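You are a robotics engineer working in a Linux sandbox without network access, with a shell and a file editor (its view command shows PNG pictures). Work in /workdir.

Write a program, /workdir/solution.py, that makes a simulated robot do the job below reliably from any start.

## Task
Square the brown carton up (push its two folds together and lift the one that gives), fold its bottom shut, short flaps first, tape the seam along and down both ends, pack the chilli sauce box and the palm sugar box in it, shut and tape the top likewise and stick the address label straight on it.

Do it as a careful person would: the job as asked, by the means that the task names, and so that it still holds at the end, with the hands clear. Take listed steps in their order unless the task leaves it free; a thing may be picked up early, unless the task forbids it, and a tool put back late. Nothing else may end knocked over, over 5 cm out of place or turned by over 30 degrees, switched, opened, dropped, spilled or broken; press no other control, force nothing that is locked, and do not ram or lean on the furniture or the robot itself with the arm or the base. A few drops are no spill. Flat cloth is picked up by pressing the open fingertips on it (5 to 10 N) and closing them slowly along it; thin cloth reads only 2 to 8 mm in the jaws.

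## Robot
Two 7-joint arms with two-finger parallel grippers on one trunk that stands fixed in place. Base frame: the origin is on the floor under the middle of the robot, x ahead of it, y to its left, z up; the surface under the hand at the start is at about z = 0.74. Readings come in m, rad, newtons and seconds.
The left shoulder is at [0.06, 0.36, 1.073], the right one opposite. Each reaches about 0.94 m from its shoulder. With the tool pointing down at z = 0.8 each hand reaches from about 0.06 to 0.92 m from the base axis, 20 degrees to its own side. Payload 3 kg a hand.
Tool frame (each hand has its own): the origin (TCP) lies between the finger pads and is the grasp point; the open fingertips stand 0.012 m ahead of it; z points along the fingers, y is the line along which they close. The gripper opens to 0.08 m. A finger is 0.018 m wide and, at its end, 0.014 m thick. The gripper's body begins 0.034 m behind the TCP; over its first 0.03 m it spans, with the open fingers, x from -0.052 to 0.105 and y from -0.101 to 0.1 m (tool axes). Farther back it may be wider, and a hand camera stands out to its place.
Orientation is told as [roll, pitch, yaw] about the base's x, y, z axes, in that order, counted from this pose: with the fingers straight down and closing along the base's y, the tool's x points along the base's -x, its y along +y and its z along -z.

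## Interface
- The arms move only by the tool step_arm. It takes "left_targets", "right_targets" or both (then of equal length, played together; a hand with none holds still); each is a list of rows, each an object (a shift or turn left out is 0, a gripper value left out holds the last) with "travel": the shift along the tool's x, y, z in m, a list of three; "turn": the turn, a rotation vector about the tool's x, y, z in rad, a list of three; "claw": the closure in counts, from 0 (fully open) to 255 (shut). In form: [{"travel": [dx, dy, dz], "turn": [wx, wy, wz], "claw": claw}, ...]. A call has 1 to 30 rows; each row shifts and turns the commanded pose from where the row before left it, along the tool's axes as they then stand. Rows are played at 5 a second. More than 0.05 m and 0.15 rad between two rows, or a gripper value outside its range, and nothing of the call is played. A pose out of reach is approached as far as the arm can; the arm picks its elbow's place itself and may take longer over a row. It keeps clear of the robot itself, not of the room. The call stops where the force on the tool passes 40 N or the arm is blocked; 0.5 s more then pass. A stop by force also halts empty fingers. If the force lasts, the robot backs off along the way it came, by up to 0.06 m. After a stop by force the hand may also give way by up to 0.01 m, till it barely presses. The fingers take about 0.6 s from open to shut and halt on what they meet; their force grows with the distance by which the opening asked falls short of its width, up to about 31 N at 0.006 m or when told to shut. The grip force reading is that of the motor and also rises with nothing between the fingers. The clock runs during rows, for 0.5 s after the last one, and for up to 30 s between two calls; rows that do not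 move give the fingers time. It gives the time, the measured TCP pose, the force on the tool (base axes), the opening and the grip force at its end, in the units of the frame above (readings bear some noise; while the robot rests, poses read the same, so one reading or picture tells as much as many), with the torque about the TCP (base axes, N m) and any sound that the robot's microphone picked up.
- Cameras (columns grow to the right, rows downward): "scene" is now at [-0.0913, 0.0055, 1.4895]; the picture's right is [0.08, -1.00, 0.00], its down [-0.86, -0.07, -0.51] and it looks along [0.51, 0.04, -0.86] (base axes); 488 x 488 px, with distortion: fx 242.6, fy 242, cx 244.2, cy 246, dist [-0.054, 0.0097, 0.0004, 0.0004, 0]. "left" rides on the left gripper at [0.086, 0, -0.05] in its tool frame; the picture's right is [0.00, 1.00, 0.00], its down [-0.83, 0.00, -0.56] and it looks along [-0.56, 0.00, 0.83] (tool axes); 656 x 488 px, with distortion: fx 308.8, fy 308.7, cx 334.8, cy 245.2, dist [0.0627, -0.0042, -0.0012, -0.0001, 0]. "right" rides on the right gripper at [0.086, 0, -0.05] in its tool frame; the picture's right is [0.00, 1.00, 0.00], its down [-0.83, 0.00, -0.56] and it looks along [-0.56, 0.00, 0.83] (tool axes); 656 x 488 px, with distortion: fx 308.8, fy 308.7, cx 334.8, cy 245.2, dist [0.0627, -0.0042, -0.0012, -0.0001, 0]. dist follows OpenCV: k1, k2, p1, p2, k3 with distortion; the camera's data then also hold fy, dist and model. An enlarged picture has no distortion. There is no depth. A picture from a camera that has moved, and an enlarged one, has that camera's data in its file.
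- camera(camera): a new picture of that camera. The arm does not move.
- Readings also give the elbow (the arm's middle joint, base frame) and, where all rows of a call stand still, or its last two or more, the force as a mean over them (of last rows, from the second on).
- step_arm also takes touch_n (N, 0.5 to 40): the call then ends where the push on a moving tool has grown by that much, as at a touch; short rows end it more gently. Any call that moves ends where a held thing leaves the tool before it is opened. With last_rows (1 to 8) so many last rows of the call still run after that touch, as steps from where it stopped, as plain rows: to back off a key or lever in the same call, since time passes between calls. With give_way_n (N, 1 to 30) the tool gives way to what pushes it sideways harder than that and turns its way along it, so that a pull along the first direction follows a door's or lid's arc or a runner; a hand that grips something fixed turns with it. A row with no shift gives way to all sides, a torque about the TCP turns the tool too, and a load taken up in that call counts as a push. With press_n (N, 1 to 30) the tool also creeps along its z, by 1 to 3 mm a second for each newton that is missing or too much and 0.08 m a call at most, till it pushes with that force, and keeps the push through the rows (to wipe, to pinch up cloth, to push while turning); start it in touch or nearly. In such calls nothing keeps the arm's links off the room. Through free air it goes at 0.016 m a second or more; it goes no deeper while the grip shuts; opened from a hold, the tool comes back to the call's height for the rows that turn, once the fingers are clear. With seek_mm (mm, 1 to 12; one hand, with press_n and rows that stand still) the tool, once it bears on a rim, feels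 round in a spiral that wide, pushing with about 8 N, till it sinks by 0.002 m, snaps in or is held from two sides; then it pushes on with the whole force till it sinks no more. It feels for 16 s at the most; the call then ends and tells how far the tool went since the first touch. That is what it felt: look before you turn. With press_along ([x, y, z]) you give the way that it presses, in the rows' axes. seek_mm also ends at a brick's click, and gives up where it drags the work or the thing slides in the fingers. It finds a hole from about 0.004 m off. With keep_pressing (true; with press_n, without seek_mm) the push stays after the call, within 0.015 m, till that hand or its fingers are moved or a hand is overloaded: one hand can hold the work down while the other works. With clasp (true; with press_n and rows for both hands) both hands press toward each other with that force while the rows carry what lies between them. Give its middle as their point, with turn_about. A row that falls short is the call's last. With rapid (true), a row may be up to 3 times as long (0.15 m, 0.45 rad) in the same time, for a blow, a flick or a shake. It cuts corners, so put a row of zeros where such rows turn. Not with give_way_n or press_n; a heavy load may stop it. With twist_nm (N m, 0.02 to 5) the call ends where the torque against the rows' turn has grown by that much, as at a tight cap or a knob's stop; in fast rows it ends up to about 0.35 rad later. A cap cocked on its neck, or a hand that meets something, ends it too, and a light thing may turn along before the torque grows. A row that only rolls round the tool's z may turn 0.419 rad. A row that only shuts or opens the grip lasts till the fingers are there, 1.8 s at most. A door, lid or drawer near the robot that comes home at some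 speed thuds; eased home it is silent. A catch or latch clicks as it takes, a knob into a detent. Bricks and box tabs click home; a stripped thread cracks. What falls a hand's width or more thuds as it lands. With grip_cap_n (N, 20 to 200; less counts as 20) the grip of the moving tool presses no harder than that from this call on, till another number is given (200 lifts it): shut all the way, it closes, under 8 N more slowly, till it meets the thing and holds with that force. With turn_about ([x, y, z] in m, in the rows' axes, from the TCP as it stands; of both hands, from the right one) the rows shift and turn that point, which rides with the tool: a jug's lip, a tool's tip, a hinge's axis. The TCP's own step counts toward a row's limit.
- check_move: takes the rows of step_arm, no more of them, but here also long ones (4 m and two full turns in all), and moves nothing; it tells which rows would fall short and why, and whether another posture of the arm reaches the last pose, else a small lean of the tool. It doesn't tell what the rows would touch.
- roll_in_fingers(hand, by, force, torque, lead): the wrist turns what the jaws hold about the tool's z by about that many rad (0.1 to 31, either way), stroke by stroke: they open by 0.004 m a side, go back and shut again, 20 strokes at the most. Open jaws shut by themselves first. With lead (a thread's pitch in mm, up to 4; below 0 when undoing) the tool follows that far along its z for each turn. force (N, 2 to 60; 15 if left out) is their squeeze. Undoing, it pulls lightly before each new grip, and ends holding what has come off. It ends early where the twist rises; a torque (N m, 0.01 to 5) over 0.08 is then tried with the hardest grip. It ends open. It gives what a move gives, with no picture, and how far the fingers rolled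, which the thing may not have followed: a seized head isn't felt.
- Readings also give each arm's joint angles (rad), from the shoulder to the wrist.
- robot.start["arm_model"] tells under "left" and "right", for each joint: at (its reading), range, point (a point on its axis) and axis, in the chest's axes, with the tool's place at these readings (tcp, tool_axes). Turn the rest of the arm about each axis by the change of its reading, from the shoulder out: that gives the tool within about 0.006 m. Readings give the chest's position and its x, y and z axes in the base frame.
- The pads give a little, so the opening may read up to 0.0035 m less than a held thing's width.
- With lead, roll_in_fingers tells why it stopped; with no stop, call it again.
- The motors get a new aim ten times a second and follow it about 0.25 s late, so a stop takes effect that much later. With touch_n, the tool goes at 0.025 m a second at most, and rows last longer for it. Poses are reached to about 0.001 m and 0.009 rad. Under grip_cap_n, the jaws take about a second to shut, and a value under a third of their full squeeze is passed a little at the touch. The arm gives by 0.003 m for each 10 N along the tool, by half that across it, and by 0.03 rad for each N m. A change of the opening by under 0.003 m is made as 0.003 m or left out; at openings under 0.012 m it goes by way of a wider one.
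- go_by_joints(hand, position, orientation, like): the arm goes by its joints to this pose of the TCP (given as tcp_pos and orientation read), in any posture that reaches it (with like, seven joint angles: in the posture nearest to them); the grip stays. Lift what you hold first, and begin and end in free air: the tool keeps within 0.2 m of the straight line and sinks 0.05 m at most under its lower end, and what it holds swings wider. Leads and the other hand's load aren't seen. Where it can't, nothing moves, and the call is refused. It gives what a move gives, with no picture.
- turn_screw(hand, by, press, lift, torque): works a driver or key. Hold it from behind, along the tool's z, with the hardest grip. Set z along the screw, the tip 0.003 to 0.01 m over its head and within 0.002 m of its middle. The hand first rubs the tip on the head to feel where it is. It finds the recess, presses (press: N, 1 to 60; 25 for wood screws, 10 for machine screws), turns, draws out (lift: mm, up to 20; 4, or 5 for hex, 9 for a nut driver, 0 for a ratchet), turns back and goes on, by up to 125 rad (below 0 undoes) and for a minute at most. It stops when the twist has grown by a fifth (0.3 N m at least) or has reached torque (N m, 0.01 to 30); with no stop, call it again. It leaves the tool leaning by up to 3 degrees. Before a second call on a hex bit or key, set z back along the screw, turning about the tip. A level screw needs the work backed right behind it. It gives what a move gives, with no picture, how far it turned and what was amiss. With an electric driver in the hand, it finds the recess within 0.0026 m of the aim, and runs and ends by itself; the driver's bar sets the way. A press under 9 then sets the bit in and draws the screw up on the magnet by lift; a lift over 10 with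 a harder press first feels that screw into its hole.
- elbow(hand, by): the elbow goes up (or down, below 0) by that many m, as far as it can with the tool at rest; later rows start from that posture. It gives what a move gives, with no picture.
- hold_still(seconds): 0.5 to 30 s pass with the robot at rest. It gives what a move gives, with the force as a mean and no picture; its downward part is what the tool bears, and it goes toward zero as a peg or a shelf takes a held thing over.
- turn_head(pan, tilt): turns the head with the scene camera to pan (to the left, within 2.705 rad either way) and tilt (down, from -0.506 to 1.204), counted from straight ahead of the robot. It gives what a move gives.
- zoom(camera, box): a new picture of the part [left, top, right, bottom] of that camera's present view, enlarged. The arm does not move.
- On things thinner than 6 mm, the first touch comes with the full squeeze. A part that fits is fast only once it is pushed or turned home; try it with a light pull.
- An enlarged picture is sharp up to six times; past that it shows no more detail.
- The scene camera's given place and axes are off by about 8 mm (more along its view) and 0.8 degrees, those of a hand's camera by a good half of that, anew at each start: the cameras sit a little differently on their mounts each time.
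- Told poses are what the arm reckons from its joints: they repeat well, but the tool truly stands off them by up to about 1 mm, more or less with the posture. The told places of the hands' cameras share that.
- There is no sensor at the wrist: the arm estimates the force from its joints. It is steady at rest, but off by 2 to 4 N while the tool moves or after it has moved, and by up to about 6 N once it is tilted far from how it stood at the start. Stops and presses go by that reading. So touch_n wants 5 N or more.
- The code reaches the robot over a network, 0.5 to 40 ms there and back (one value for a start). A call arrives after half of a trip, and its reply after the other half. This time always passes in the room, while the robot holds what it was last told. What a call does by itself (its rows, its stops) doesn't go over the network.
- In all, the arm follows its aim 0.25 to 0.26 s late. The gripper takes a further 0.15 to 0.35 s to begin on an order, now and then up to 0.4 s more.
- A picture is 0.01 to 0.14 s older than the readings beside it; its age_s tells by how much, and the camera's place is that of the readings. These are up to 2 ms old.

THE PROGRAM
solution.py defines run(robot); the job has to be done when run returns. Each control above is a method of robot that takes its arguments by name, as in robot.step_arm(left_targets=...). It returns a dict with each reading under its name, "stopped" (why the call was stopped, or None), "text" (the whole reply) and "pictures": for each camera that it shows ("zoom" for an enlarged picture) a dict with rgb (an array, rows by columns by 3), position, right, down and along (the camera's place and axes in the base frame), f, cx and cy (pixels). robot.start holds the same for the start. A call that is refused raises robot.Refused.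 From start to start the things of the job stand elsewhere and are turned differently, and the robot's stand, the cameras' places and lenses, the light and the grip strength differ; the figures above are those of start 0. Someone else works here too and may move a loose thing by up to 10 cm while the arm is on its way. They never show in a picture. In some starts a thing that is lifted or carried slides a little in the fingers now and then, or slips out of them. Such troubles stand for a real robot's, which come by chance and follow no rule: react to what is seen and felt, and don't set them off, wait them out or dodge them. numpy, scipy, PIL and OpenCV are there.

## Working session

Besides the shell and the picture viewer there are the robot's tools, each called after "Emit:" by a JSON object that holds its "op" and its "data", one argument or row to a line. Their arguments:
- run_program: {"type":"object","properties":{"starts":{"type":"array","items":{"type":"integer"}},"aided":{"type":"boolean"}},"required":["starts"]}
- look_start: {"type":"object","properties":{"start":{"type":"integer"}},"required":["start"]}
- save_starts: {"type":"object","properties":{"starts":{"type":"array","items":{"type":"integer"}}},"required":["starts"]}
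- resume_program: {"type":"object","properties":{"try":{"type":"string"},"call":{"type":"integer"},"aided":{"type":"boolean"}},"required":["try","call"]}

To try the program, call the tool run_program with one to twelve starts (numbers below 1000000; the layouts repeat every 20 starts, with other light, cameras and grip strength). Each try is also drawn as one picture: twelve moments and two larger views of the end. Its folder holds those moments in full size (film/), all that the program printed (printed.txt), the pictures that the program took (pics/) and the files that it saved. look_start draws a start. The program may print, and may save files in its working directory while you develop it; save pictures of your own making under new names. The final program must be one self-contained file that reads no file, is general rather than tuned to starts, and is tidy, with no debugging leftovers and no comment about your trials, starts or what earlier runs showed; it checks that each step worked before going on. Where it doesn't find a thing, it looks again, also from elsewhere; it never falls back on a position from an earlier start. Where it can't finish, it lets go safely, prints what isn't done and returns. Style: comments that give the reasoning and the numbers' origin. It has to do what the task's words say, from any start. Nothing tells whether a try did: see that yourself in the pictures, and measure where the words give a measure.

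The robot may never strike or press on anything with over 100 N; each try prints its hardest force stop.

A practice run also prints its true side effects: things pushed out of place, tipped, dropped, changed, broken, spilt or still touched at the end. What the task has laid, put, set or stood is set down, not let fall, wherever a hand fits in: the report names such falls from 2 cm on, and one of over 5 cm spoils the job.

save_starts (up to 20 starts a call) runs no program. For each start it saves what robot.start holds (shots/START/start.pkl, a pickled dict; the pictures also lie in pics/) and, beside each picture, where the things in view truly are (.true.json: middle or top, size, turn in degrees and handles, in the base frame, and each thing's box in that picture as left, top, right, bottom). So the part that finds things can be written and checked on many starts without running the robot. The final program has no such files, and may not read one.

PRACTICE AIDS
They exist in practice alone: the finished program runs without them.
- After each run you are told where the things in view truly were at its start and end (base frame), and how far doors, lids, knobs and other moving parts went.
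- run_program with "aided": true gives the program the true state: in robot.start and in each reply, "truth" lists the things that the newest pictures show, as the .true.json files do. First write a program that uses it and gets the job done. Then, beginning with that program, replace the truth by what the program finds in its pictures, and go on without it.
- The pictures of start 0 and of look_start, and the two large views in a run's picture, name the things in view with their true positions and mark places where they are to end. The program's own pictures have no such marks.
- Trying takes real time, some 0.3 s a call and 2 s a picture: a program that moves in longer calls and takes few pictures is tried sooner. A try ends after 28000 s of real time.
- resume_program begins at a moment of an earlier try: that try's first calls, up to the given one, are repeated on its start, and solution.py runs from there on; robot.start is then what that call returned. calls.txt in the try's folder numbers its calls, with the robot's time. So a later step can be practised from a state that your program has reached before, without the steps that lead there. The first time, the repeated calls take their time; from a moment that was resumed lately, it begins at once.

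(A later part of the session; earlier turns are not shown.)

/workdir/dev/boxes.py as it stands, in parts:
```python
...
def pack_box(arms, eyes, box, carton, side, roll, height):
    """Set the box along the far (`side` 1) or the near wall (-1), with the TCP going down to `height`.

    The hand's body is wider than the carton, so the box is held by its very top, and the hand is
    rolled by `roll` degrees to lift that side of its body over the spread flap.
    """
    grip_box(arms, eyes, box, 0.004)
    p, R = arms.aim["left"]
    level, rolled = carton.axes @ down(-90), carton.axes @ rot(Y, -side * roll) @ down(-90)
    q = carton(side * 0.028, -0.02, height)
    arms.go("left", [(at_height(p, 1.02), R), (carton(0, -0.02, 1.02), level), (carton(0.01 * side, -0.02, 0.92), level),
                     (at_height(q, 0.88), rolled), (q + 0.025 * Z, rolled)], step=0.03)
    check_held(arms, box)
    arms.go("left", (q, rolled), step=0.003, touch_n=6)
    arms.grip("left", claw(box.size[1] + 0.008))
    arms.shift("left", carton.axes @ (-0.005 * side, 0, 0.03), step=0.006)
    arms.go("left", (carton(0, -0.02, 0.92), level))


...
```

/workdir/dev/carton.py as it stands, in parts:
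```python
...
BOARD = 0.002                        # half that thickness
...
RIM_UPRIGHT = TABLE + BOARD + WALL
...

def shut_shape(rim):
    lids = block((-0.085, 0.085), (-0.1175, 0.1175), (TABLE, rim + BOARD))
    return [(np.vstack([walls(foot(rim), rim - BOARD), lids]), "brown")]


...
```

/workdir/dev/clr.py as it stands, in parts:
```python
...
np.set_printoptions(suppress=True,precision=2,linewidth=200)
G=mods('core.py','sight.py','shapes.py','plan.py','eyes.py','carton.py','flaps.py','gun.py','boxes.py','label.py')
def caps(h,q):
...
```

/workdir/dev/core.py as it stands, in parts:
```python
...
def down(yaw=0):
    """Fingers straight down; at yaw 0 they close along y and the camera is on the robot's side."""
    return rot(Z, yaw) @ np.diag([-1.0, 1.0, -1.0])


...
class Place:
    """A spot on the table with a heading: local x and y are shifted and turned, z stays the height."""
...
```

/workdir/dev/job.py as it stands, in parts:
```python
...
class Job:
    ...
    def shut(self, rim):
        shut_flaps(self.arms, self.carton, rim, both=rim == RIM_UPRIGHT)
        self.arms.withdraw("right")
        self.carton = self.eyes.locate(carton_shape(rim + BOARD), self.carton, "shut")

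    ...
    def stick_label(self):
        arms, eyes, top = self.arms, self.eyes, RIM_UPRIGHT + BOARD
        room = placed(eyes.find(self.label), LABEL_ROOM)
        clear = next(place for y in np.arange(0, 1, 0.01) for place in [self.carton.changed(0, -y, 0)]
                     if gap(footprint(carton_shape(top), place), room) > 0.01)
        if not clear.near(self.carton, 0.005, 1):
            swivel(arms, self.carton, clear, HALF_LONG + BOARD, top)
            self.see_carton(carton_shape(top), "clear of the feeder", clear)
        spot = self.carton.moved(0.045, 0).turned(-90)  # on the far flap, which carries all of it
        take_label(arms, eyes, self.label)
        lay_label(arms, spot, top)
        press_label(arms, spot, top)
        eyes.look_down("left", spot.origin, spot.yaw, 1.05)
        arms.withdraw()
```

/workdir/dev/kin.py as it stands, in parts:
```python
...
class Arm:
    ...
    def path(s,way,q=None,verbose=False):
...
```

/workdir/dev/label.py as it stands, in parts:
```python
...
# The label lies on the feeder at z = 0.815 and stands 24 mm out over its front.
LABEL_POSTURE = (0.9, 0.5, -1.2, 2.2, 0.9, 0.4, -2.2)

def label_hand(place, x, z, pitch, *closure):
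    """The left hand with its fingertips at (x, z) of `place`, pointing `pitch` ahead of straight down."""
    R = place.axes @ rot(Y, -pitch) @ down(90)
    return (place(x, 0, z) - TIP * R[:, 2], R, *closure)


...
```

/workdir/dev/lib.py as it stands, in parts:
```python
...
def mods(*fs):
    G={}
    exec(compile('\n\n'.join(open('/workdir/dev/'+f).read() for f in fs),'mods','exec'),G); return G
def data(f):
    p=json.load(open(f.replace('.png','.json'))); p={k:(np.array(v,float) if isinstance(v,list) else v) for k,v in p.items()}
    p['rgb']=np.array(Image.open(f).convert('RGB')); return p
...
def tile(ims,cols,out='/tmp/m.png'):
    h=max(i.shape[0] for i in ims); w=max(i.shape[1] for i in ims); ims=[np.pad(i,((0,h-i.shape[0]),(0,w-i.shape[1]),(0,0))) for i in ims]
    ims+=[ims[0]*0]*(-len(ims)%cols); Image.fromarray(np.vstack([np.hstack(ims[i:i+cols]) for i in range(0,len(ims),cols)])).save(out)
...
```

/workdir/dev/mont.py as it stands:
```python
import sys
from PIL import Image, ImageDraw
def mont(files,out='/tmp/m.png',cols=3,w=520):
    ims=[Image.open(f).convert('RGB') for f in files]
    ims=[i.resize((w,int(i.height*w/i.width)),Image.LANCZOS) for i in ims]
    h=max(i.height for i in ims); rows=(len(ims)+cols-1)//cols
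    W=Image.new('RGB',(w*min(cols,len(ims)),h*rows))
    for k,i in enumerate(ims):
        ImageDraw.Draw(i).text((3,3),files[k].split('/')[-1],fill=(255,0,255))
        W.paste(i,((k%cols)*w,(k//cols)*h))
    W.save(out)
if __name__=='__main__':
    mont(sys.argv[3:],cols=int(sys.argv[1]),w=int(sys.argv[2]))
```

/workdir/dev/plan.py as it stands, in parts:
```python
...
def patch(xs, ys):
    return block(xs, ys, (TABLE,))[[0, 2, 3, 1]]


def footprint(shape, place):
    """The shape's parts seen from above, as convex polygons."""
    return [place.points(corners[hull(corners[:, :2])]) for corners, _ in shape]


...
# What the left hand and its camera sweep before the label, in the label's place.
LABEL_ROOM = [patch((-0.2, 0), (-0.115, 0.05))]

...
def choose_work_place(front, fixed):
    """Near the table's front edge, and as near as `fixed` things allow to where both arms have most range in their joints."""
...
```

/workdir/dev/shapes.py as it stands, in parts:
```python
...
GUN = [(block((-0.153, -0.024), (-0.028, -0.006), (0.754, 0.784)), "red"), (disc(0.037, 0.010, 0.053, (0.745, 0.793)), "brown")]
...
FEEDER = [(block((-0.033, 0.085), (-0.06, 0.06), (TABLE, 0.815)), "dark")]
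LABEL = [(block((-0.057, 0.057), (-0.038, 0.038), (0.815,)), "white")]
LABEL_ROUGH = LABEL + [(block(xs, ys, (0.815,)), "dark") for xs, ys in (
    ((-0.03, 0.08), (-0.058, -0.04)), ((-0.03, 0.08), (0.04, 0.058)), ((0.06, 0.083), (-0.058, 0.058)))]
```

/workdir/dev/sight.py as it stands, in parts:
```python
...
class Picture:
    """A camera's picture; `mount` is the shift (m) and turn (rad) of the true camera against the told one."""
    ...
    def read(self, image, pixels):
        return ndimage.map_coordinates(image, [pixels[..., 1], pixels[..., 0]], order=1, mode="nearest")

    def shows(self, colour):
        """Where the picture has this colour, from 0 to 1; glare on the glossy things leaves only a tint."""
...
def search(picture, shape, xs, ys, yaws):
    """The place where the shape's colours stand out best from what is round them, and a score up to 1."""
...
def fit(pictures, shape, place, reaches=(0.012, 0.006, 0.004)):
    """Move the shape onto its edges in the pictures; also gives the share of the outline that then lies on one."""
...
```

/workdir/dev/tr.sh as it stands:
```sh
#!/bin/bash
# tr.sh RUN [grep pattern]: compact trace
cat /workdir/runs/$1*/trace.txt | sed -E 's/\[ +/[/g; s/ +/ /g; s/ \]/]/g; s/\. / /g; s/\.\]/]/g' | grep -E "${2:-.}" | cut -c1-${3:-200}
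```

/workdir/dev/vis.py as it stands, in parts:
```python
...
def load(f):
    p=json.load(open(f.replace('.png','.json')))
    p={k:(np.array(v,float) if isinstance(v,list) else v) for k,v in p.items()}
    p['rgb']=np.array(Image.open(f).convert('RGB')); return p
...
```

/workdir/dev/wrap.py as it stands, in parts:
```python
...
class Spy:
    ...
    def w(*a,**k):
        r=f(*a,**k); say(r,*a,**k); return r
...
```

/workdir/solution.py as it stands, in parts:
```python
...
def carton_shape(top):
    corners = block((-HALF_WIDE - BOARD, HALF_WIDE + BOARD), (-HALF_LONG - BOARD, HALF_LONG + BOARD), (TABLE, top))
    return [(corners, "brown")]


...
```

View /tmp/m.png

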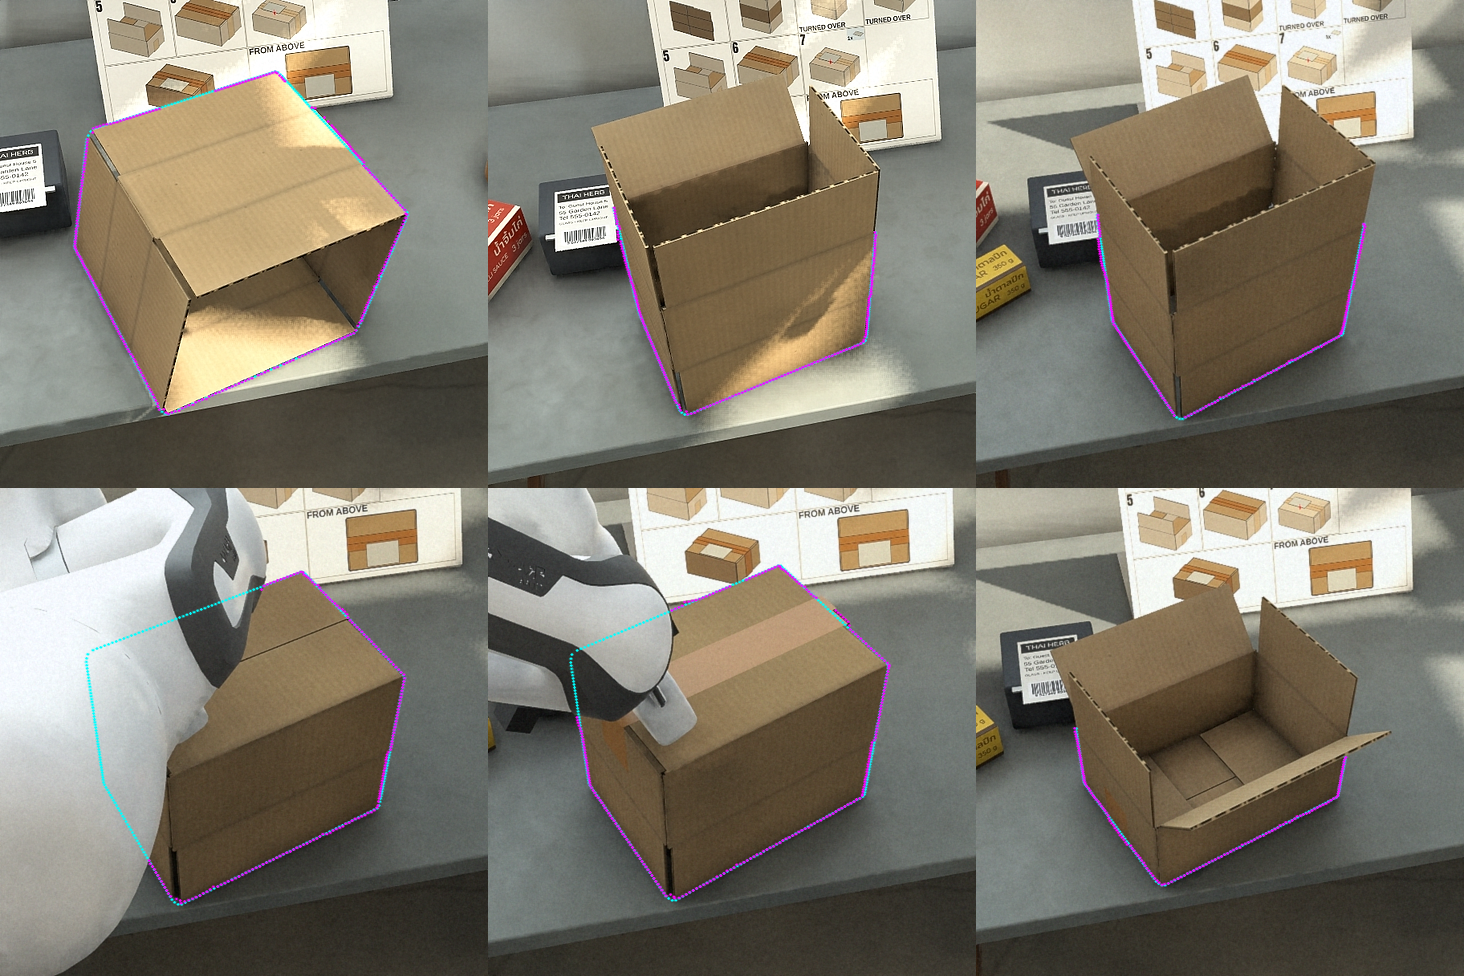

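```bash
cd /workdir/dev; python3 - <<'E'
import pickle,glob
for r,ks in(('088_start204',(133,142)),('088_start210',(138,147,197))):
    T=pickle.load(open('/workdir/runs/%s/truth.pkl'%r,'rb'))
    for k in ks: print(r,k,{n[13:]:t['now'] for n,t in T[k][1].items() if 'now' in t})
E
./tr.sh 088_start217 '.' 250 | tail -12;  ./tr.sh 088_start210 '.' 200 | tail -9; ./tr.sh 088_start219 '.' 150 | tail -18 | grep -v go_b; cd ../runs; rm -f /tmp/m.png; python3 /workdir/dev/mont.py 3 600 $(ls 088_start217/film/* | tail -1) $(ls 088_start219/pics/*zoom.png | tail -2) $(ls 088_start219/pics/*scene.png | tail -1)  $(ls 088_start219/pics/*left.png | tail -2)
```

```text
088_start204 133 {'left bottom flap': 0.0, 'right bottom flap': 0.0, 'left wall': 90.2, 'right wall': 90.2, 'front bottom flap': 0.1, 'left top flap': 0.0, 'right top flap': 0.0}
088_start204 142 {'left bottom flap': 0.0, 'right bottom flap': 0.0, 'left wall': 87.4, 'right wall': 87.4, 'front bottom flap': -0.4, 'left top flap': 0.0, 'right top flap': 0.0}
088_start210 138 {'right bottom flap': 0.1, 'front bottom flap': 0.1, 'right wall': 89.8, 'left bottom flap': 0.0, 'back bottom flap': 0.0, 'front top flap': 1.3, 'left wall': 89.8}
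088_start210 147 {'right bottom flap': 0.1, 'front bottom flap': -0.1, 'right wall': 88.6, 'left bottom flap': 0.0, 'front top flap': 1.3, 'left wall': 88.6, 'back bottom flap': -44.1}
088_start210 197 {'right bottom flap': 89.8, 'right wall': 88.2, 'left wall': 88.2, 'front bottom flap': 90.0, 'left bottom flap': 89.8, 'left top flap': 0.0, 'back bottom flap': 90.0, 'front top flap': -0.4}
97 105 step see_carton withdraw:219 l[0.45 -0.058 1.047] F[0 -0 -1] w0.0601 q[-1 0.3 1.8 2.4 -0.1 0.3 -0.4] 
98 108 go_b see_carton withdraw:220 l[0.42 0.33 1.08] F[0 0 -0] w0.0601 q[0 -0.6 0 2.6 0 1.1 0.1] 
99 109 step see_carton withdraw:219 r[0.58 -0.418 1.05] F[-0 1 0] w0.0595 q[-0.1 -0 -0 2.2 0.1 1.1 -2.1] 
100 113 go_b see_carton withdraw:220 r[0.45 -0.5 1.08] F[-0 -1 -2] w0.0595 q[-0.2 -0.4 -0.1 2.5 -0.1 1.1 -0.3] 
101 zoom loc locate:627 scene
# locate opened carton (0.5162, -0.2379, 20.5 deg) err 0.1 -3.2 0.5 0.51
102 117 go_b stand_bottom_up level_hands:746 l[0.453 -0.068 1.051] F[-1 -0 3] w0.0601 q[-0.8 0.3 1.5 2.5 2.5 0.8 -1.4] 
103 120 go_b stand_bottom_up level_hands:746 r[0.604 -0.473 1.05] F[0 -1 0] w0.0595 q[-0.9 0.8 0.5 1.4 0.8 2.1 -0.6] 
104 121 step stand_bottom_up tip_over:757 l[0.463 -0.097 0.874] F[-0 -1 2] w0.0450 q[-0.3 0.9 0.9 2.3 2.4 1 -1.8] r[0.594 -0.443 0.874] F[-1 -1 1] w0.0447 q[-0.8 1.1 0.5 1.4 0.6 1.9 -0.8] 
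105 122 step stand_bottom_up tip_over:757 l[0.478 -0.136 0.875] F[-5 10 7] w0.0445 q[-0.2 0.9 0.9 2.1 2.4 0.9 -1.8] r[0.578 -0.405 0.876] F[3 -10 4] w0.0450 q[-0.8 1 0.5 1.6 0.7 1.8 -0.9] 
106 124 step stand_bottom_up tip_over:757 l[0.48 -0.138 0.875] F[-10 23 15] w0.0437 q[-0.1 0.9 0.9 2.1 2.4 0.9 -1.8] r[0.577 -0.402 0.878] F[8 -19 6] w0.0455 q[-0.8 1 0.5 1.6 0.7 1.8 -0.9] 
107 125 step stand_bottom_up tip_over:766 l[0.48 -0.144 0.881] F[-1 0 4] w0.0450 q[-0.1 0.9 0.9 2.1 2.4 0.9 -1.8] r[0.576 -0.398 0.883] F[-0 -1 2] w0.0447 q[-0.8 1 0.5 1.6 0.7 1.8 -0.9] stopped in row 2 (left hand): the force on the tool passed its l
462 806 step approach look_down:563 l[0.634 0.003 0.98] F[1 1 0] w0.0796 q[0.3 0.5 0.3 1.6 -0.2 1 0.7] 
463 camera approach look_down:564 left
# approach label (0.7242, 0.0046, 0.3 deg) err -0.8 -0.4 0.3 0.97
464 813 go_b take_label:1155 l[0.596 0.004 0.938] F[2 1 0] w0.0796 q[1.6 0.7 -1.1 2.2 -0.3 -0 -3.6] 
465 815 step take_label:1156 l[0.641 0.004 0.838] F[1 1 2] w0.0357 q[1.4 0.9 -0.9 2 -0.5 -0.2 -3.3] 
466 818 step take_label:1157 l[0.678 0.005 0.832] F[1 0 1] w0.0357 q[1.2 1 -0.8 1.9 -0.5 -0.1 -3.3] 
467 819 step take_label:1158 l[0.681 0.004 0.839] F[2 1 13] w0.0011 q[1.2 1 -0.8 1.9 -0.5 -0.1 -3.3] 
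468 820 hold take_label:1159 
469 824 step take_label:1160 l[0.739 0.004 0.905] F[1 1 -0] w0.0002 q[-0.3 1.4 1.4 1.3 -1.5 1.3 -3.6] 
67 camera find pictures:569 scene
68 zoom find:581 scene
# find carton (0.4835, -0.3225, 19.4 deg) err -0.5 -1.0 0.4 0.93
69 camera find pictures:569 scene
70 zoom find:581 scene
# find gun (0.5221, -0.6253, 11.5 deg) err -0.1 -1.3 -0.5 0.91
71 camera find pictures:569 scene
72 zoom find:581 scene
73 68 step pictures look_down:563 l[0.344 0.251 1.12] F[2 -2 -1] w0.0000 q[0.2 -0.8 0.2 2.7 0.1 1.3 0.2] 
74 camera pictures look_down:564 left
75 71 step pictures look_down:563 l[0.345 -0.048 1.119] F[-0 -1 0] w0.0000 q[0.2 -0.2 0.7 2.1 0.2 1.2 0.8] 
76 camera pictures look_down:564 left
78 75 step pictures look_down:563 r[0.343 -0.252 1.119] F[-0 1 -1] w0.0000 q[0.1 -0.9 0.2 2.7 0.2 1.3 0.2] 
79 camera pictures look_down:564 right
80 78 step pictures look_down:563 r[0.342 0.048 1.118] F[-0 1 -0] w0.0000 q[0.1 -0.3 0.8 2.1 0.2 1.2 0.8] 
81 camera pictures look_down:564 right
```

View /tmp/m.png

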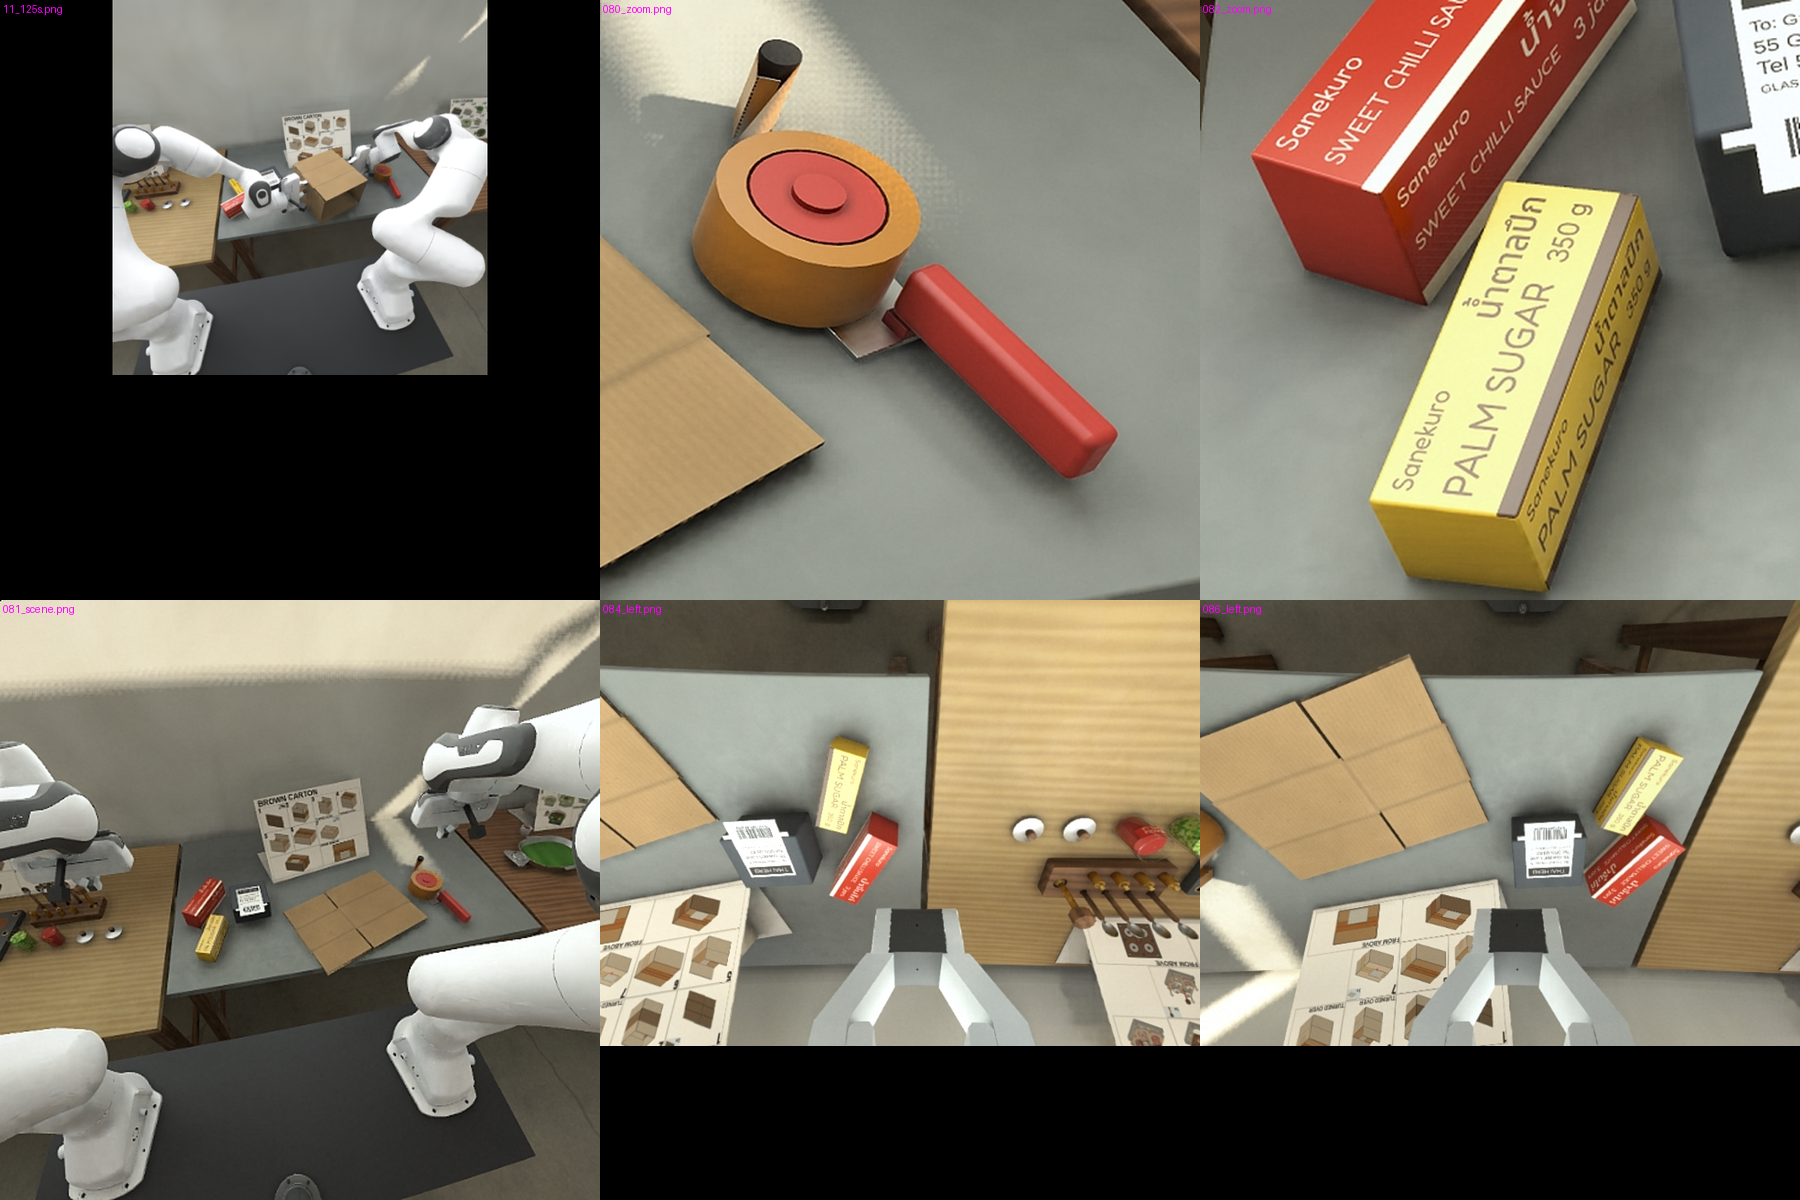

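```bash
cd /workdir/dev; for r in 079 088_start204 088_start210; do ./tr.sh $r 'tip_over' 400 | sed -E 's/ q\[[^]]*\]//g; s/step [a-z_]* tip_over//' ; done; cat > /tmp/a.py <<'E'
import sys; sys.path.insert(0,'/workdir/dev')
from lib import *
G=mods('core.py','sight.py','shapes.py'); globals().update({k:v for k,v in G.items() if k[0]!='_'})
R='/workdir/runs/088_start219/pics/'; ims=[]
for f in('081_scene','084_left','086_left'):
    d=data(R+f+'.png'); pic=Picture(d,np.zeros(6))
    print(search(pic,LABEL_ROUGH,(.31,.86),(-.9,.27),range(-60,61,5)),search(pic,LABEL_ROUGH,(.52,.6),(-.02,.05),range(-60,61,5)),fit([pic],LABEL,Place(.556,.016,4)))
    ims+=[np.uint8(255*np.dstack([pic.shows('white')]*2+[pic.shows('dark')]))]
tile(ims,3)
E
rm -f /tmp/m.png; python3 /tmp/a.py
```

```text
120 136 :748 l[0.526 0.037 0.876] F[-2 -2 5] w0.0453 r[0.62 -0.323 0.875] F[-6 -1 -1] w0.0451 
121 138 :748 l[0.537 -0.004 0.876] F[-5 8 6] w0.0449 r[0.609 -0.282 0.877] F[-6 -9 1] w0.0455 
122 139 :748 l[0.539 -0.005 0.876] F[-11 19 13] w0.0442 r[0.609 -0.279 0.878] F[-2 -18 4] w0.0460 
123 143 :757 l[0.563 0.063 0.891] F[-6 6 5] w0.0453 r[0.632 -0.2 0.892] F[-5 -10 -0] w0.0453 
124 145 :758 l[0.564 0.063 0.875] F[-5 6 5] w0.0453 r[0.633 -0.2 0.876] F[-5 -10 0] w0.0453 
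125 147 :761 l[0.554 0.092 0.877] F[-3 -3 3] w0.0453 r[0.64 -0.229 0.876] F[-8 -2 -1] w0.0451 
123 138 :757 l[0.523 0.039 0.874] F[-3 -0 2] w0.0444 r[0.619 -0.322 0.874] F[0 -6 -4] w0.0454 
124 140 :757 l[0.535 -0.003 0.876] F[-4 6 3] w0.0441 r[0.608 -0.28 0.876] F[2 -12 -1] w0.0456 
125 141 :757 l[0.537 -0.005 0.876] F[-10 19 8] w0.0435 r[0.607 -0.276 0.877] F[5 -20 2] w0.0461 
126 145 :766 l[0.563 0.064 0.891] F[-4 5 2] w0.0444 r[0.633 -0.199 0.891] F[1 -14 -4] w0.0454 
127 147 :767 l[0.563 0.064 0.877] F[-3 7 8] w0.0442 r[0.634 -0.199 0.877] F[2 -15 2] w0.0454 
128 149 :770 l[0.554 0.093 0.876] F[-2 -3 1] w0.0444 r[0.641 -0.228 0.876] F[1 -6 -3] w0.0454 
128 155 :757 l[0.51 -0.048 0.874] F[-1 -1 -0] w0.0445 r[0.638 -0.396 0.874] F[-1 -1 -2] w0.0452 
129 157 :757 l[0.526 -0.087 0.875] F[-5 8 6] w0.0437 r[0.624 -0.357 0.876] F[2 -8 -0] w0.0454 
130 158 :757 l[0.528 -0.089 0.875] F[-10 22 12] w0.0429 r[0.623 -0.354 0.877] F[6 -18 3] w0.0462 
131 162 :766 l[0.548 -0.018 0.891] F[-5 9 0] w0.0445 r[0.642 -0.273 0.891] F[2 -10 -3] w0.0452 
132 164 :767 l[0.549 -0.018 0.877] F[-5 8 9] w0.0445 r[0.642 -0.274 0.877] F[4 -11 3] w0.0452 
133 166 :770 l[0.536 0.012 0.876] F[-0 -1 1] w0.0445 r[0.652 -0.3 0.876] F[-2 0 -4] w0.0452 
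269 438 :757 l[0.438 -0.006 0.877] F[-1 -1 1] w0.0450 r[0.567 -0.354 0.878] F[0 -0 -2] w0.0448 
270 440 :757 l[0.453 -0.049 0.877] F[-1 0 0] w0.0450 r[0.551 -0.311 0.878] F[-1 1 -2] w0.0448 
271 441 :757 l[0.456 -0.053 0.877] F[-5 6 2] w0.0448 r[0.55 -0.308 0.878] F[1 -8 -4] w0.0448 
272 445 :766 l[0.544 -0.017 0.893] F[-3 7 1] w0.0450 r[0.635 -0.274 0.894] F[0 -10 -4] w0.0450 
273 447 :767 l[0.544 -0.017 0.88] F[-4 8 8] w0.0448 r[0.636 -0.274 0.882] F[2 -9 4] w0.0448 
274 449 :770 l[0.534 0.012 0.878] F[-1 -1 0] w0.0450 r[0.646 -0.302 0.879] F[-0 -1 -2] w0.0448 
276 452 :757 l[0.502 0.021 0.869] F[0 -2 1] w0.0450 r[0.628 -0.33 0.87] F[-4 -1 -3] w0.0448 
277 454 :757 l[0.518 -0.022 0.869] F[-0 -2 0] w0.0450 r[0.613 -0.286 0.87] F[-1 0 -3] w0.0448 
278 455 :757 l[0.52 -0.026 0.869] F[-4 8 4] w0.0452 r[0.612 -0.284 0.87] F[4 -8 -3] w0.0448 
279 458 :766 l[0.544 -0.015 0.837] F[-2 7 1] w0.0452 r[0.636 -0.276 0.839] F[0 -6 -3] w0.0452 
280 460 :767 l[0.544 -0.015 0.823] F[-1 7 3] w0.0452 r[0.636 -0.276 0.824] F[-1 -8 -1] w0.0450 
281 462 :770 l[0.533 0.013 0.824] F[-0 -0 1] w0.0450 r[0.646 -0.304 0.824] F[-1 0 -3] w0.0448 
(np.float32(0.4214135), (0.4660, 0.1400, -25.0 deg)) (np.float32(0.30822727), (0.5600, 0.0200, 0.0 deg)) ((0.5567, 0.0188, 2.9 deg), np.float64(0.7553191489361702))
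(np.float32(0.31873068), (0.7540, 0.2680, 5.0 deg)) (np.float32(0.25688824), (0.5320, 0.0400, 60.0 deg)) ((0.5511, 0.0217, 3.9 deg), np.float64(0.9680851063829787))
(np.float32(0.3887129), (0.7540, -0.0240, 0.0 deg)) (np.float32(0.21571542), (0.5560, 0.0200, 5.0 deg)) ((0.5533, 0.0211, 4.0 deg), np.float64(0.9787234042553191))
```

View /tmp/m.png

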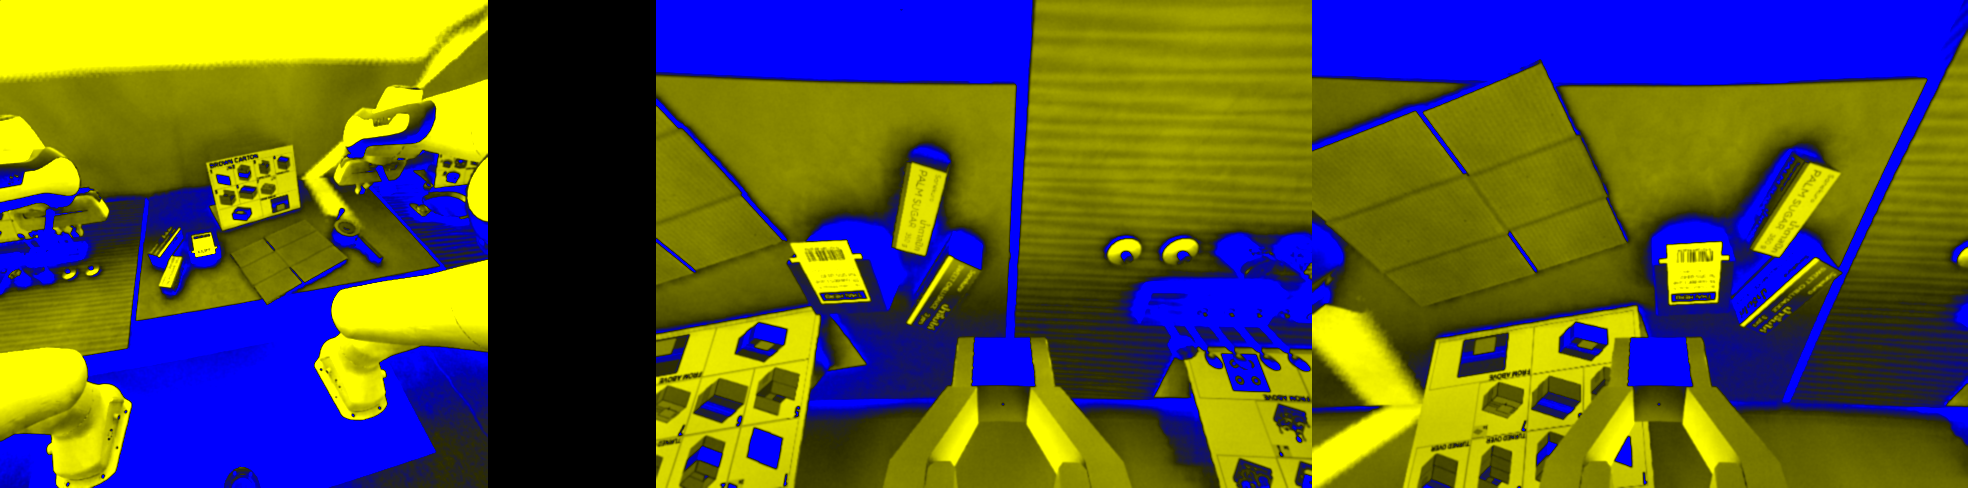

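```bash
cd /workdir/dev; cat kin.py dry.py; cat sweep.py | head -44; python3 -c "
import pickle;L=pickle.load(open('layouts.pkl','rb'));print(type(L)); print(L[0])"
```

```text
import numpy as np, pickle, sys
sys.path.insert(0,'/workdir/dev')
from base import *
class Arm:
    def __init__(s,m,chest=np.array([0,0,1.073])):
        s.q0=np.array(m['at']); s.lim=np.array(m['range']); s.pt=np.array(m['point'])+chest
        s.ax=np.array([unit(a) for a in m['axis']]); s.tcp=np.array(m['tcp'])+chest; s.R=np.array(m['tool_axes']).T
        u,_,v=np.linalg.svd(s.R); s.R=u@v
    def fk(s,q):
        R=np.eye(3);t=np.zeros(3);P=[];A=[]
        Rs=Rot.from_rotvec(s.ax*(q-s.q0)[:,None]).as_matrix()
        for i in range(7):
            P.append(R@s.pt[i]+t);A.append(R@s.ax[i])
            t=t+R@(s.pt[i]-Rs[i]@s.pt[i]);R=R@Rs[i]
        return R@s.tcp+t,R@s.R,np.array(P),np.array(A)
    def ik(s,p,R,q,it=30,null=0.1):
        q=q.copy(); mid=s.lim.mean(1); half=(s.lim[:,1]-s.lim[:,0])/2
        for k in range(it):
            p0,Ra,P,A=s.fk(q)
            e=np.r_[p-p0,0.3*Rot.from_matrix(R@Ra.T).as_rotvec()]
            J=np.r_[np.cross(A,p0-P).T,0.3*A.T]
            Ji=J.T@np.linalg.inv(J@J.T+1e-4*np.eye(6))
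            u=(q-mid)/half
            g=-null*u**5/half*(k<it-6)*3
            dq=Ji@e+(np.eye(7)-Ji@J)@g
            q=np.clip(q+dq*min(1,0.3/max(1e-9,np.abs(dq).max())),s.lim[:,0],s.lim[:,1])
            if k>8 and np.linalg.norm(e)<1e-4 and np.abs(dq).max()<2e-3: break
        p0,Ra,P,A=s.fk(q)
        return q,np.linalg.norm(p-p0)+0.3*Rot.from_matrix(R@Ra.T).magnitude()
    def margin(s,q): return np.minimum(q-s.lim[:,0],s.lim[:,1]-q)
    def path(s,way,q=None,verbose=False):
        q=s.q0.copy() if q is None else q; p0,Ra,_,_=s.fk(q); worst=0; mm=np.ones(7)*9; out=[]
        for p,R in [w[:2] for w in way]:
            rv=Rot.from_matrix(Ra.T@R).as_rotvec(); n=int(max(np.linalg.norm(p-p0)/0.06,np.linalg.norm(rv)/0.25))+1; w=0
            for j in range(1,n+1):
                q,e=s.ik(p0+(p-p0)*j/n,Ra@Rot.from_rotvec(rv*j/n).as_matrix(),q); w=max(w,e); mm=np.minimum(mm,s.margin(q))
            p0,Ra=p,R; out.append((w,q.copy())); worst=max(worst,w)
            if verbose: print('  p',np.round(p,3),'err %.3f'%w,'q',np.round(q,2),'elbow',np.round(s.fk(q)[2][3],2))
        return worst,mm,out
D=pickle.load(open('/workdir/shots/4/start.pkl','rb'))
ARM={h:Arm(D['arm_model'][h]) for h in('left','right')}
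"""kinematic dry run: python3 dry.py  (imports /workdir/solution.py; its dry(a,work) is played for several work places)"""
import sys,runpy,traceback; sys.path.insert(0,'/workdir/dev')
import numpy as np
from kin import ARM,Rot,R2rpy
def segd(a,b,c,d):
    t=np.linspace(0,1,8)[:,None]; P=a+t*(b-a); Q=c+t*(d-c)
    return np.linalg.norm(P[:,None]-Q[None],axis=2).min()
class Fake:
    def __init__(s):
        s.q={h:ARM[h].q0.copy() for h in ARM}; s.c={h:ARM[h].fk(s.q[h])[:2] for h in ARM}; s.log={}; s.w={h:.08 for h in ARM}; s.start=s.read()
    def read(s):
        r={'stopped':None,'text':'','t':0}
        for h in ARM:
            r.update({h+'_tcp_pos':s.c[h][0],h+'_orientation':R2rpy(s.c[h][1]),h+'_contact_force':[0,0,0],h+'_width':s.w[h],h+'_joint angles':s.q[h],h+'_elbow':ARM[h].fk(s.q[h])[2][3]})
        return r
    def step_arm(s,left_targets=None,right_targets=None,**k):
        fr=[f for f in traceback.extract_stack() if f.filename.endswith('solution.py') and f.name not in('move','go','shift','grip')][-1]
        key=(fr.name,fr.lineno); T={'left':left_targets,'right':right_targets}
        n=len(left_targets or right_targets); acc=0
        for i in range(n):
            for h in ARM:
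                if not T[h]: continue
                row=T[h][i]; p,R=s.c[h]
                tr,tu=np.array(row.get('travel',[0,0,0])),np.array(row.get('turn',[0,0,0.]))
                assert np.linalg.norm(tr)<=0.05 and np.linalg.norm(tu)<=0.15
                s.c[h]=(p+R@tr,R@Rot.from_rotvec(tu).as_matrix()); acc+=np.linalg.norm(tr)/0.05+np.linalg.norm(tu)/0.2
            if acc<1 and i<n-1: continue
            acc=0; L={}
            for h in ARM:
                if T[h]:
                    s.q[h],e=ARM[h].ik(*s.c[h],s.q[h],it=14,null=0.06); m=ARM[h].margin(s.q[h])
                    o=s.log.setdefault(key+(h,),[0,9,0,9,None]); o[0]=max(o[0],e)
                    if m.min()<o[1]: o[1]=m.min(); o[2]=m.argmin()+1; o[4]=s.q[h].copy()
                p,R,P,A=ARM[h].fk(s.q[h]); L[h]=[P[0],P[3],P[4],p-0.21*R[:,2],p-0.1*R[:,2]]
            d=min(segd(L['left'][i],L['left'][i+1],L['right'][j],L['right'][j+1]) for i in range(4) for j in range(4))
            for h in ARM:
                if key+(h,) in s.log: s.log[key+(h,)][3]=min(s.log[key+(h,)][3],d)
        return s.read()
    def hold_still(s,**k): return s.read()
    def turn_head(s,**k): return s.read()
    def go_by_joints(s,hand,position,orientation,like=None):
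        from base import rpy2R
        s.c[hand]=(np.array(position),rpy2R(orientation)); s.q[hand],e=ARM[hand].ik(*s.c[hand],np.array(like,float),it=60,null=0.0); 
        if e>1e-3: print('go_by_joints unreachable',e)
        return s.read()
def one(w):
    G=runpy.run_path('/workdir/solution.py'); g=G['dry'].__globals__
    for n in('show','pk','joints','snap','gk'): g[n]=lambda *a,**k:None
    f=Fake(); G['dry'](G['Arms'](f),G['Place'](*w)); out=[str(w)]
    for k,o in f.log.items():
        if o[0]>0.004 or o[1]<LIM or o[3]<0.15: out.append('   %s:%d %s err %.3f margin %.2f (q%d) gap %.2f q %s'%(*k,*o[:4],np.round(o[4],1)))
    return '\n'.join(out[:MAXN])
LIM=0.12; MAXN=7
if __name__=='__main__':
    from multiprocessing import Pool
    W=[eval(x) for x in sys.argv[1:]] or [(0.53,-0.08,15),(0.47,-0.08,15),(0.52,-0.25,15),(0.605,-0.11,15),(0.55,-0.25,15)]
    for r in Pool(2).map(one,W): print(r)
import sys,runpy,traceback; sys.path.insert(0,'/workdir/dev')
import numpy as np, cv2
from lib import tile
from base import *
from scipy.spatial.transform import Rotation as Rot
def boxpts(xs,ys,zs,d=0.008): return np.array([(x,y,z) for x in np.linspace(*xs,int((xs[1]-xs[0])/d)+2) for y in np.linspace(*ys,int((ys[1]-ys[0])/d)+2) for z in np.linspace(*zs,int((zs[1]-zs[0])/d)+2)])
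def cyl(r,zs): return np.array([(q*np.cos(a),q*np.sin(a),z) for q in(r,r*.7) for a in np.linspace(0,6.28,40) for z in np.arange(*zs,0.008)])
HAND=np.vstack([boxpts((-.009,.009),(-.054,.054),(-.034,.012)),boxpts((-.025,.025),(-.1,.1),(-.095,-.034)),boxpts((-.052,0),(-.03,.03),(-.095,-.05)),boxpts((0.02,.109),(-.025,.025),(-.085,-.04)),cyl(0.045,(-.16,-.095)),cyl(0.06,(-.29,-.16))])
class Fake:
    def __init__(s):
        s.c={'left':(np.array([.42,.33,1.08]),np.diag([-1.,1,-1])),'right':(np.array([.45,-.5,1.08]),np.diag([-1.,1,-1]))}; s.log=[]; s.start=s.read()
    def read(s):
        r={'stopped':None,'text':''}
        for h in s.c: r.update({h+'_tcp_pos':s.c[h][0],h+'_orientation':R2rpy(s.c[h][1]),h+'_contact_force':[0,0,0],h+'_width':0})
        return r
    def step_arm(s,left_targets=None,right_targets=None,**k):
        fr=[f for f in traceback.extract_stack() if f.filename.endswith('solution.py') and f.name not in('move','go','shift','grip')][-1]
        for h,T in(('left',left_targets),('right',right_targets)):
            for row in T or []:
                p,R=s.c[h]; tr,tu=np.array(row.get('travel',[0,0,0])),np.array(row.get('turn',[0,0,0.]))
                for f in(.33,.66,1): s.c[h]=(p+R@tr*f,R@Rot.from_rotvec(tu*f).as_matrix()); s.log.append((fr.name,h,*s.c[h]))
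        return s.read()
    def hold_still(s,**k): return s.read()
    def go_by_joints(s,hand,position,orientation,like=None):
        s.c[hand]=(np.array(position),rpy2R(orientation)); return s.read()
def sweep(fn,w,names=None):
    G=runpy.run_path('/workdir/solution.py'); g=G[fn].__globals__
    for n in('show','pk','joints','snap','gk'): g[n]=lambda *a,**k:None
    f=Fake(); W=G['Place'](*w); G[fn](G['Arms'](f),W); M=np.full((70,110),1.)
    for n,h,p,R in f.log:
        if names and n not in names: continue
        P=W.local(p+HAND@R.T); i=np.round((0.35-P[:,0])/0.01).astype(int); j=np.round((0.55-P[:,1])/0.01).astype(int); k=(i>=0)&(i<70)&(j>=0)&(j<110)
        np.minimum.at(M,(i[k],j[k]),P[k,2]-0.74)
    return M
def pic(M,t):
    im=np.full(M.shape+(3,),255,np.uint8)
    for z,c in((0.13,(220,220,255)),(0.095,(150,255,150)),(0.08,(255,255,0)),(0.06,(255,150,0)),(0.04,(255,0,0))): im[M<z]=c
    im=cv2.resize(im,None,fx=8,fy=8,interpolation=0)
    for v in range(-50,51,10):
        cv2.line(im,((55-v)*8+4,0),((55-v)*8+4,999),(90,90,90)); cv2.putText(im,str(v),((55-v)*8+6,12),0,.45,0); cv2.line(im,(0,(35-v)*8+4),(999,(35-v)*8+4),(90,90,90)); cv2.putText(im,str(v),(0,(35-v)*8),0,.45,0)
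    cv2.putText(im,t,(60,40),0,.6,0); return im
if __name__=='__main__':
    w=(0.53,-0.08,15)
    tile([pic(sweep('dry_sq',w),'square'),pic(sweep('dry',w,['tip_over','dry']),'tips'),pic(sweep('dry',w,['spread','shut_flaps']),'flaps'),pic(sweep('dry',w,['swivel']),'swivel')],2)
<class 'dict'>
{'flat': (0.43, -0.037, 22.0), 'chilli': (0.462, 0.191, 8.0), 'sugar': (0.472, 0.337, -175.0), 'label': (0.646, 0.199, -26.0), 'gun': (0.589, -0.509, 16.0), 'edge': (0.3, 0.48), 'leaflet': (0.78, -0.174, -3.0)}
```

```bash
cd /workdir/dev; python3 - <<'E'
s=open('label.py').read()
s=s.replace("@ down(90)","@ down(-90)").replace("LABEL_POSTURE = (0.9, 0.5, -1.2, 2.2, 0.9, 0.4, -2.2)","LABEL_POSTURE = (-0.3, 0.9, 1.2, 2.0, -1.4, 0.7, 0.2)")
open('label.py','w').write(s)
s=open('plan.py').read()
s=s.replace("LABEL_ROOM = [patch((-0.2, 0), (-0.115, 0.05))]","LABEL_ROOM = [patch((-0.2, 0), (-0.05, 0.115))]")
open('plan.py','w').write(s)
s=open('job.py').read()
s=s.replace("carton_shape(rim + BOARD)","shut_shape(rim)").replace("carton_shape(top)","shut_shape(RIM_UPRIGHT)")
open('job.py','w').write(s)
E
cat > /tmp/a.py <<'E'
import sys; sys.path.insert(0,'/workdir/dev')
from lib import *
G=mods('core.py','sight.py','shapes.py','plan.py'); globals().update({k:v for k,v in G.items() if k[0]!='_'})
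L=pickle.load(open('/workdir/dev/layouts.pkl','rb')); out={}
for k,l in L.items():
    lab=Place(*l['label']); w=choose_work_place(l['edge'][0],footprint(FEEDER,lab)+footprint(GUN,Place(*l['gun'])))
    out[k]=(l['label'],(round(w.origin[0],3),round(w.origin[1],3),w.yaw)); print(k,*out[k],l['gun'])
pickle.dump(out,open('/workdir/dev/works.pkl','wb'))
E
python3 /tmp/a.py
```

```text
0 (0.646, 0.199, -26.0) (np.float64(0.45), np.float64(-0.08), 15) (0.589, -0.509, 16.0)
1 (0.673, 0.227, -8.0) (np.float64(0.515), np.float64(-0.08), 15) (0.695, -0.485, 22.0)
2 (0.79, 0.13, -20.0) (np.float64(0.595), np.float64(-0.08), 15) (np.float64(0.6938528746265467), np.float64(-0.5266959641959382), np.float64(10.896259411404825))
3 (0.725, 0.105, 0.0) (np.float64(0.555), np.float64(-0.08), 15) (np.float64(0.6537182762162846), np.float64(-0.5853778154041739), np.float64(8.80668657962102))
4 (0.725, 0.105, 0.0) (np.float64(0.545), np.float64(-0.08), 15) (0.624, -0.571, 10.0)
5 (0.725, 0.155, 0.0) (np.float64(0.545), np.float64(-0.08), 15) (0.624, -0.521, 10.0)
6 (0.756, 0.176, -32.0) (np.float64(0.605), np.float64(-0.09), 20) (np.float64(0.7749408304690593), np.float64(-0.5593267363390234), np.float64(10.03427117785659))
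7 (0.669, 0.27, -35.0) (np.float64(0.5), np.float64(-0.04), 15) (0.648, -0.433, 4.0)
8 (0.658, 0.231, 0.0) (np.float64(0.5), np.float64(-0.04), 15) (0.622, -0.462, 30.0)
9 (0.675, 0.105, 0.0) (np.float64(0.495), np.float64(-0.08), 15) (0.574, -0.571, 10.0)
10 (0.725, 0.005, 0.0) (np.float64(0.525), np.float64(-0.08), 15) (np.float64(0.6032775053477827), np.float64(-0.6938320704059152), np.float64(8.880303388031091))
11 (0.763, 0.015, 16.0) (np.float64(0.545), np.float64(-0.08), 15) (np.float64(0.6934304980533215), np.float64(-0.6719411452456518), np.float64(1.3034496789663828))
12 (0.642, 0.071, -25.0) (np.float64(0.435), np.float64(-0.08), 15) (0.569, -0.564, 7.0)
13 (0.651, 0.131, 13.0) (np.float64(0.495), np.float64(-0.08), 15) (np.float64(0.5903912330689197), np.float64(-0.6937819025098436), np.float64(3.970918488163833))
14 (0.704, 0.042, -14.0) (np.float64(0.5), np.float64(-0.08), 15) (np.float64(0.5873756005830273), np.float64(-0.6501053346728212), np.float64(-16.29667955533307))
15 (0.791, 0.052, 0.0) (np.float64(0.525), np.float64(-0.08), 15) (0.636, -0.573, 13.0)
16 (0.684, 0.076, -33.0) (np.float64(0.495), np.float64(-0.09), 20) (0.653, -0.632, 28.0)
17 (0.64, 0.007, 17.0) (np.float64(0.485), np.float64(-0.16), 20) (0.574, -0.645, -8.0)
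18 (0.625, 0.055, 7.0) (np.float64(0.445), np.float64(-0.08), 15) (0.621, -0.54, 2.0)
19 (0.556, 0.016, 4.0) (np.float64(0.455), np.float64(-0.23), 20) (0.522, -0.624, 13.0)
```

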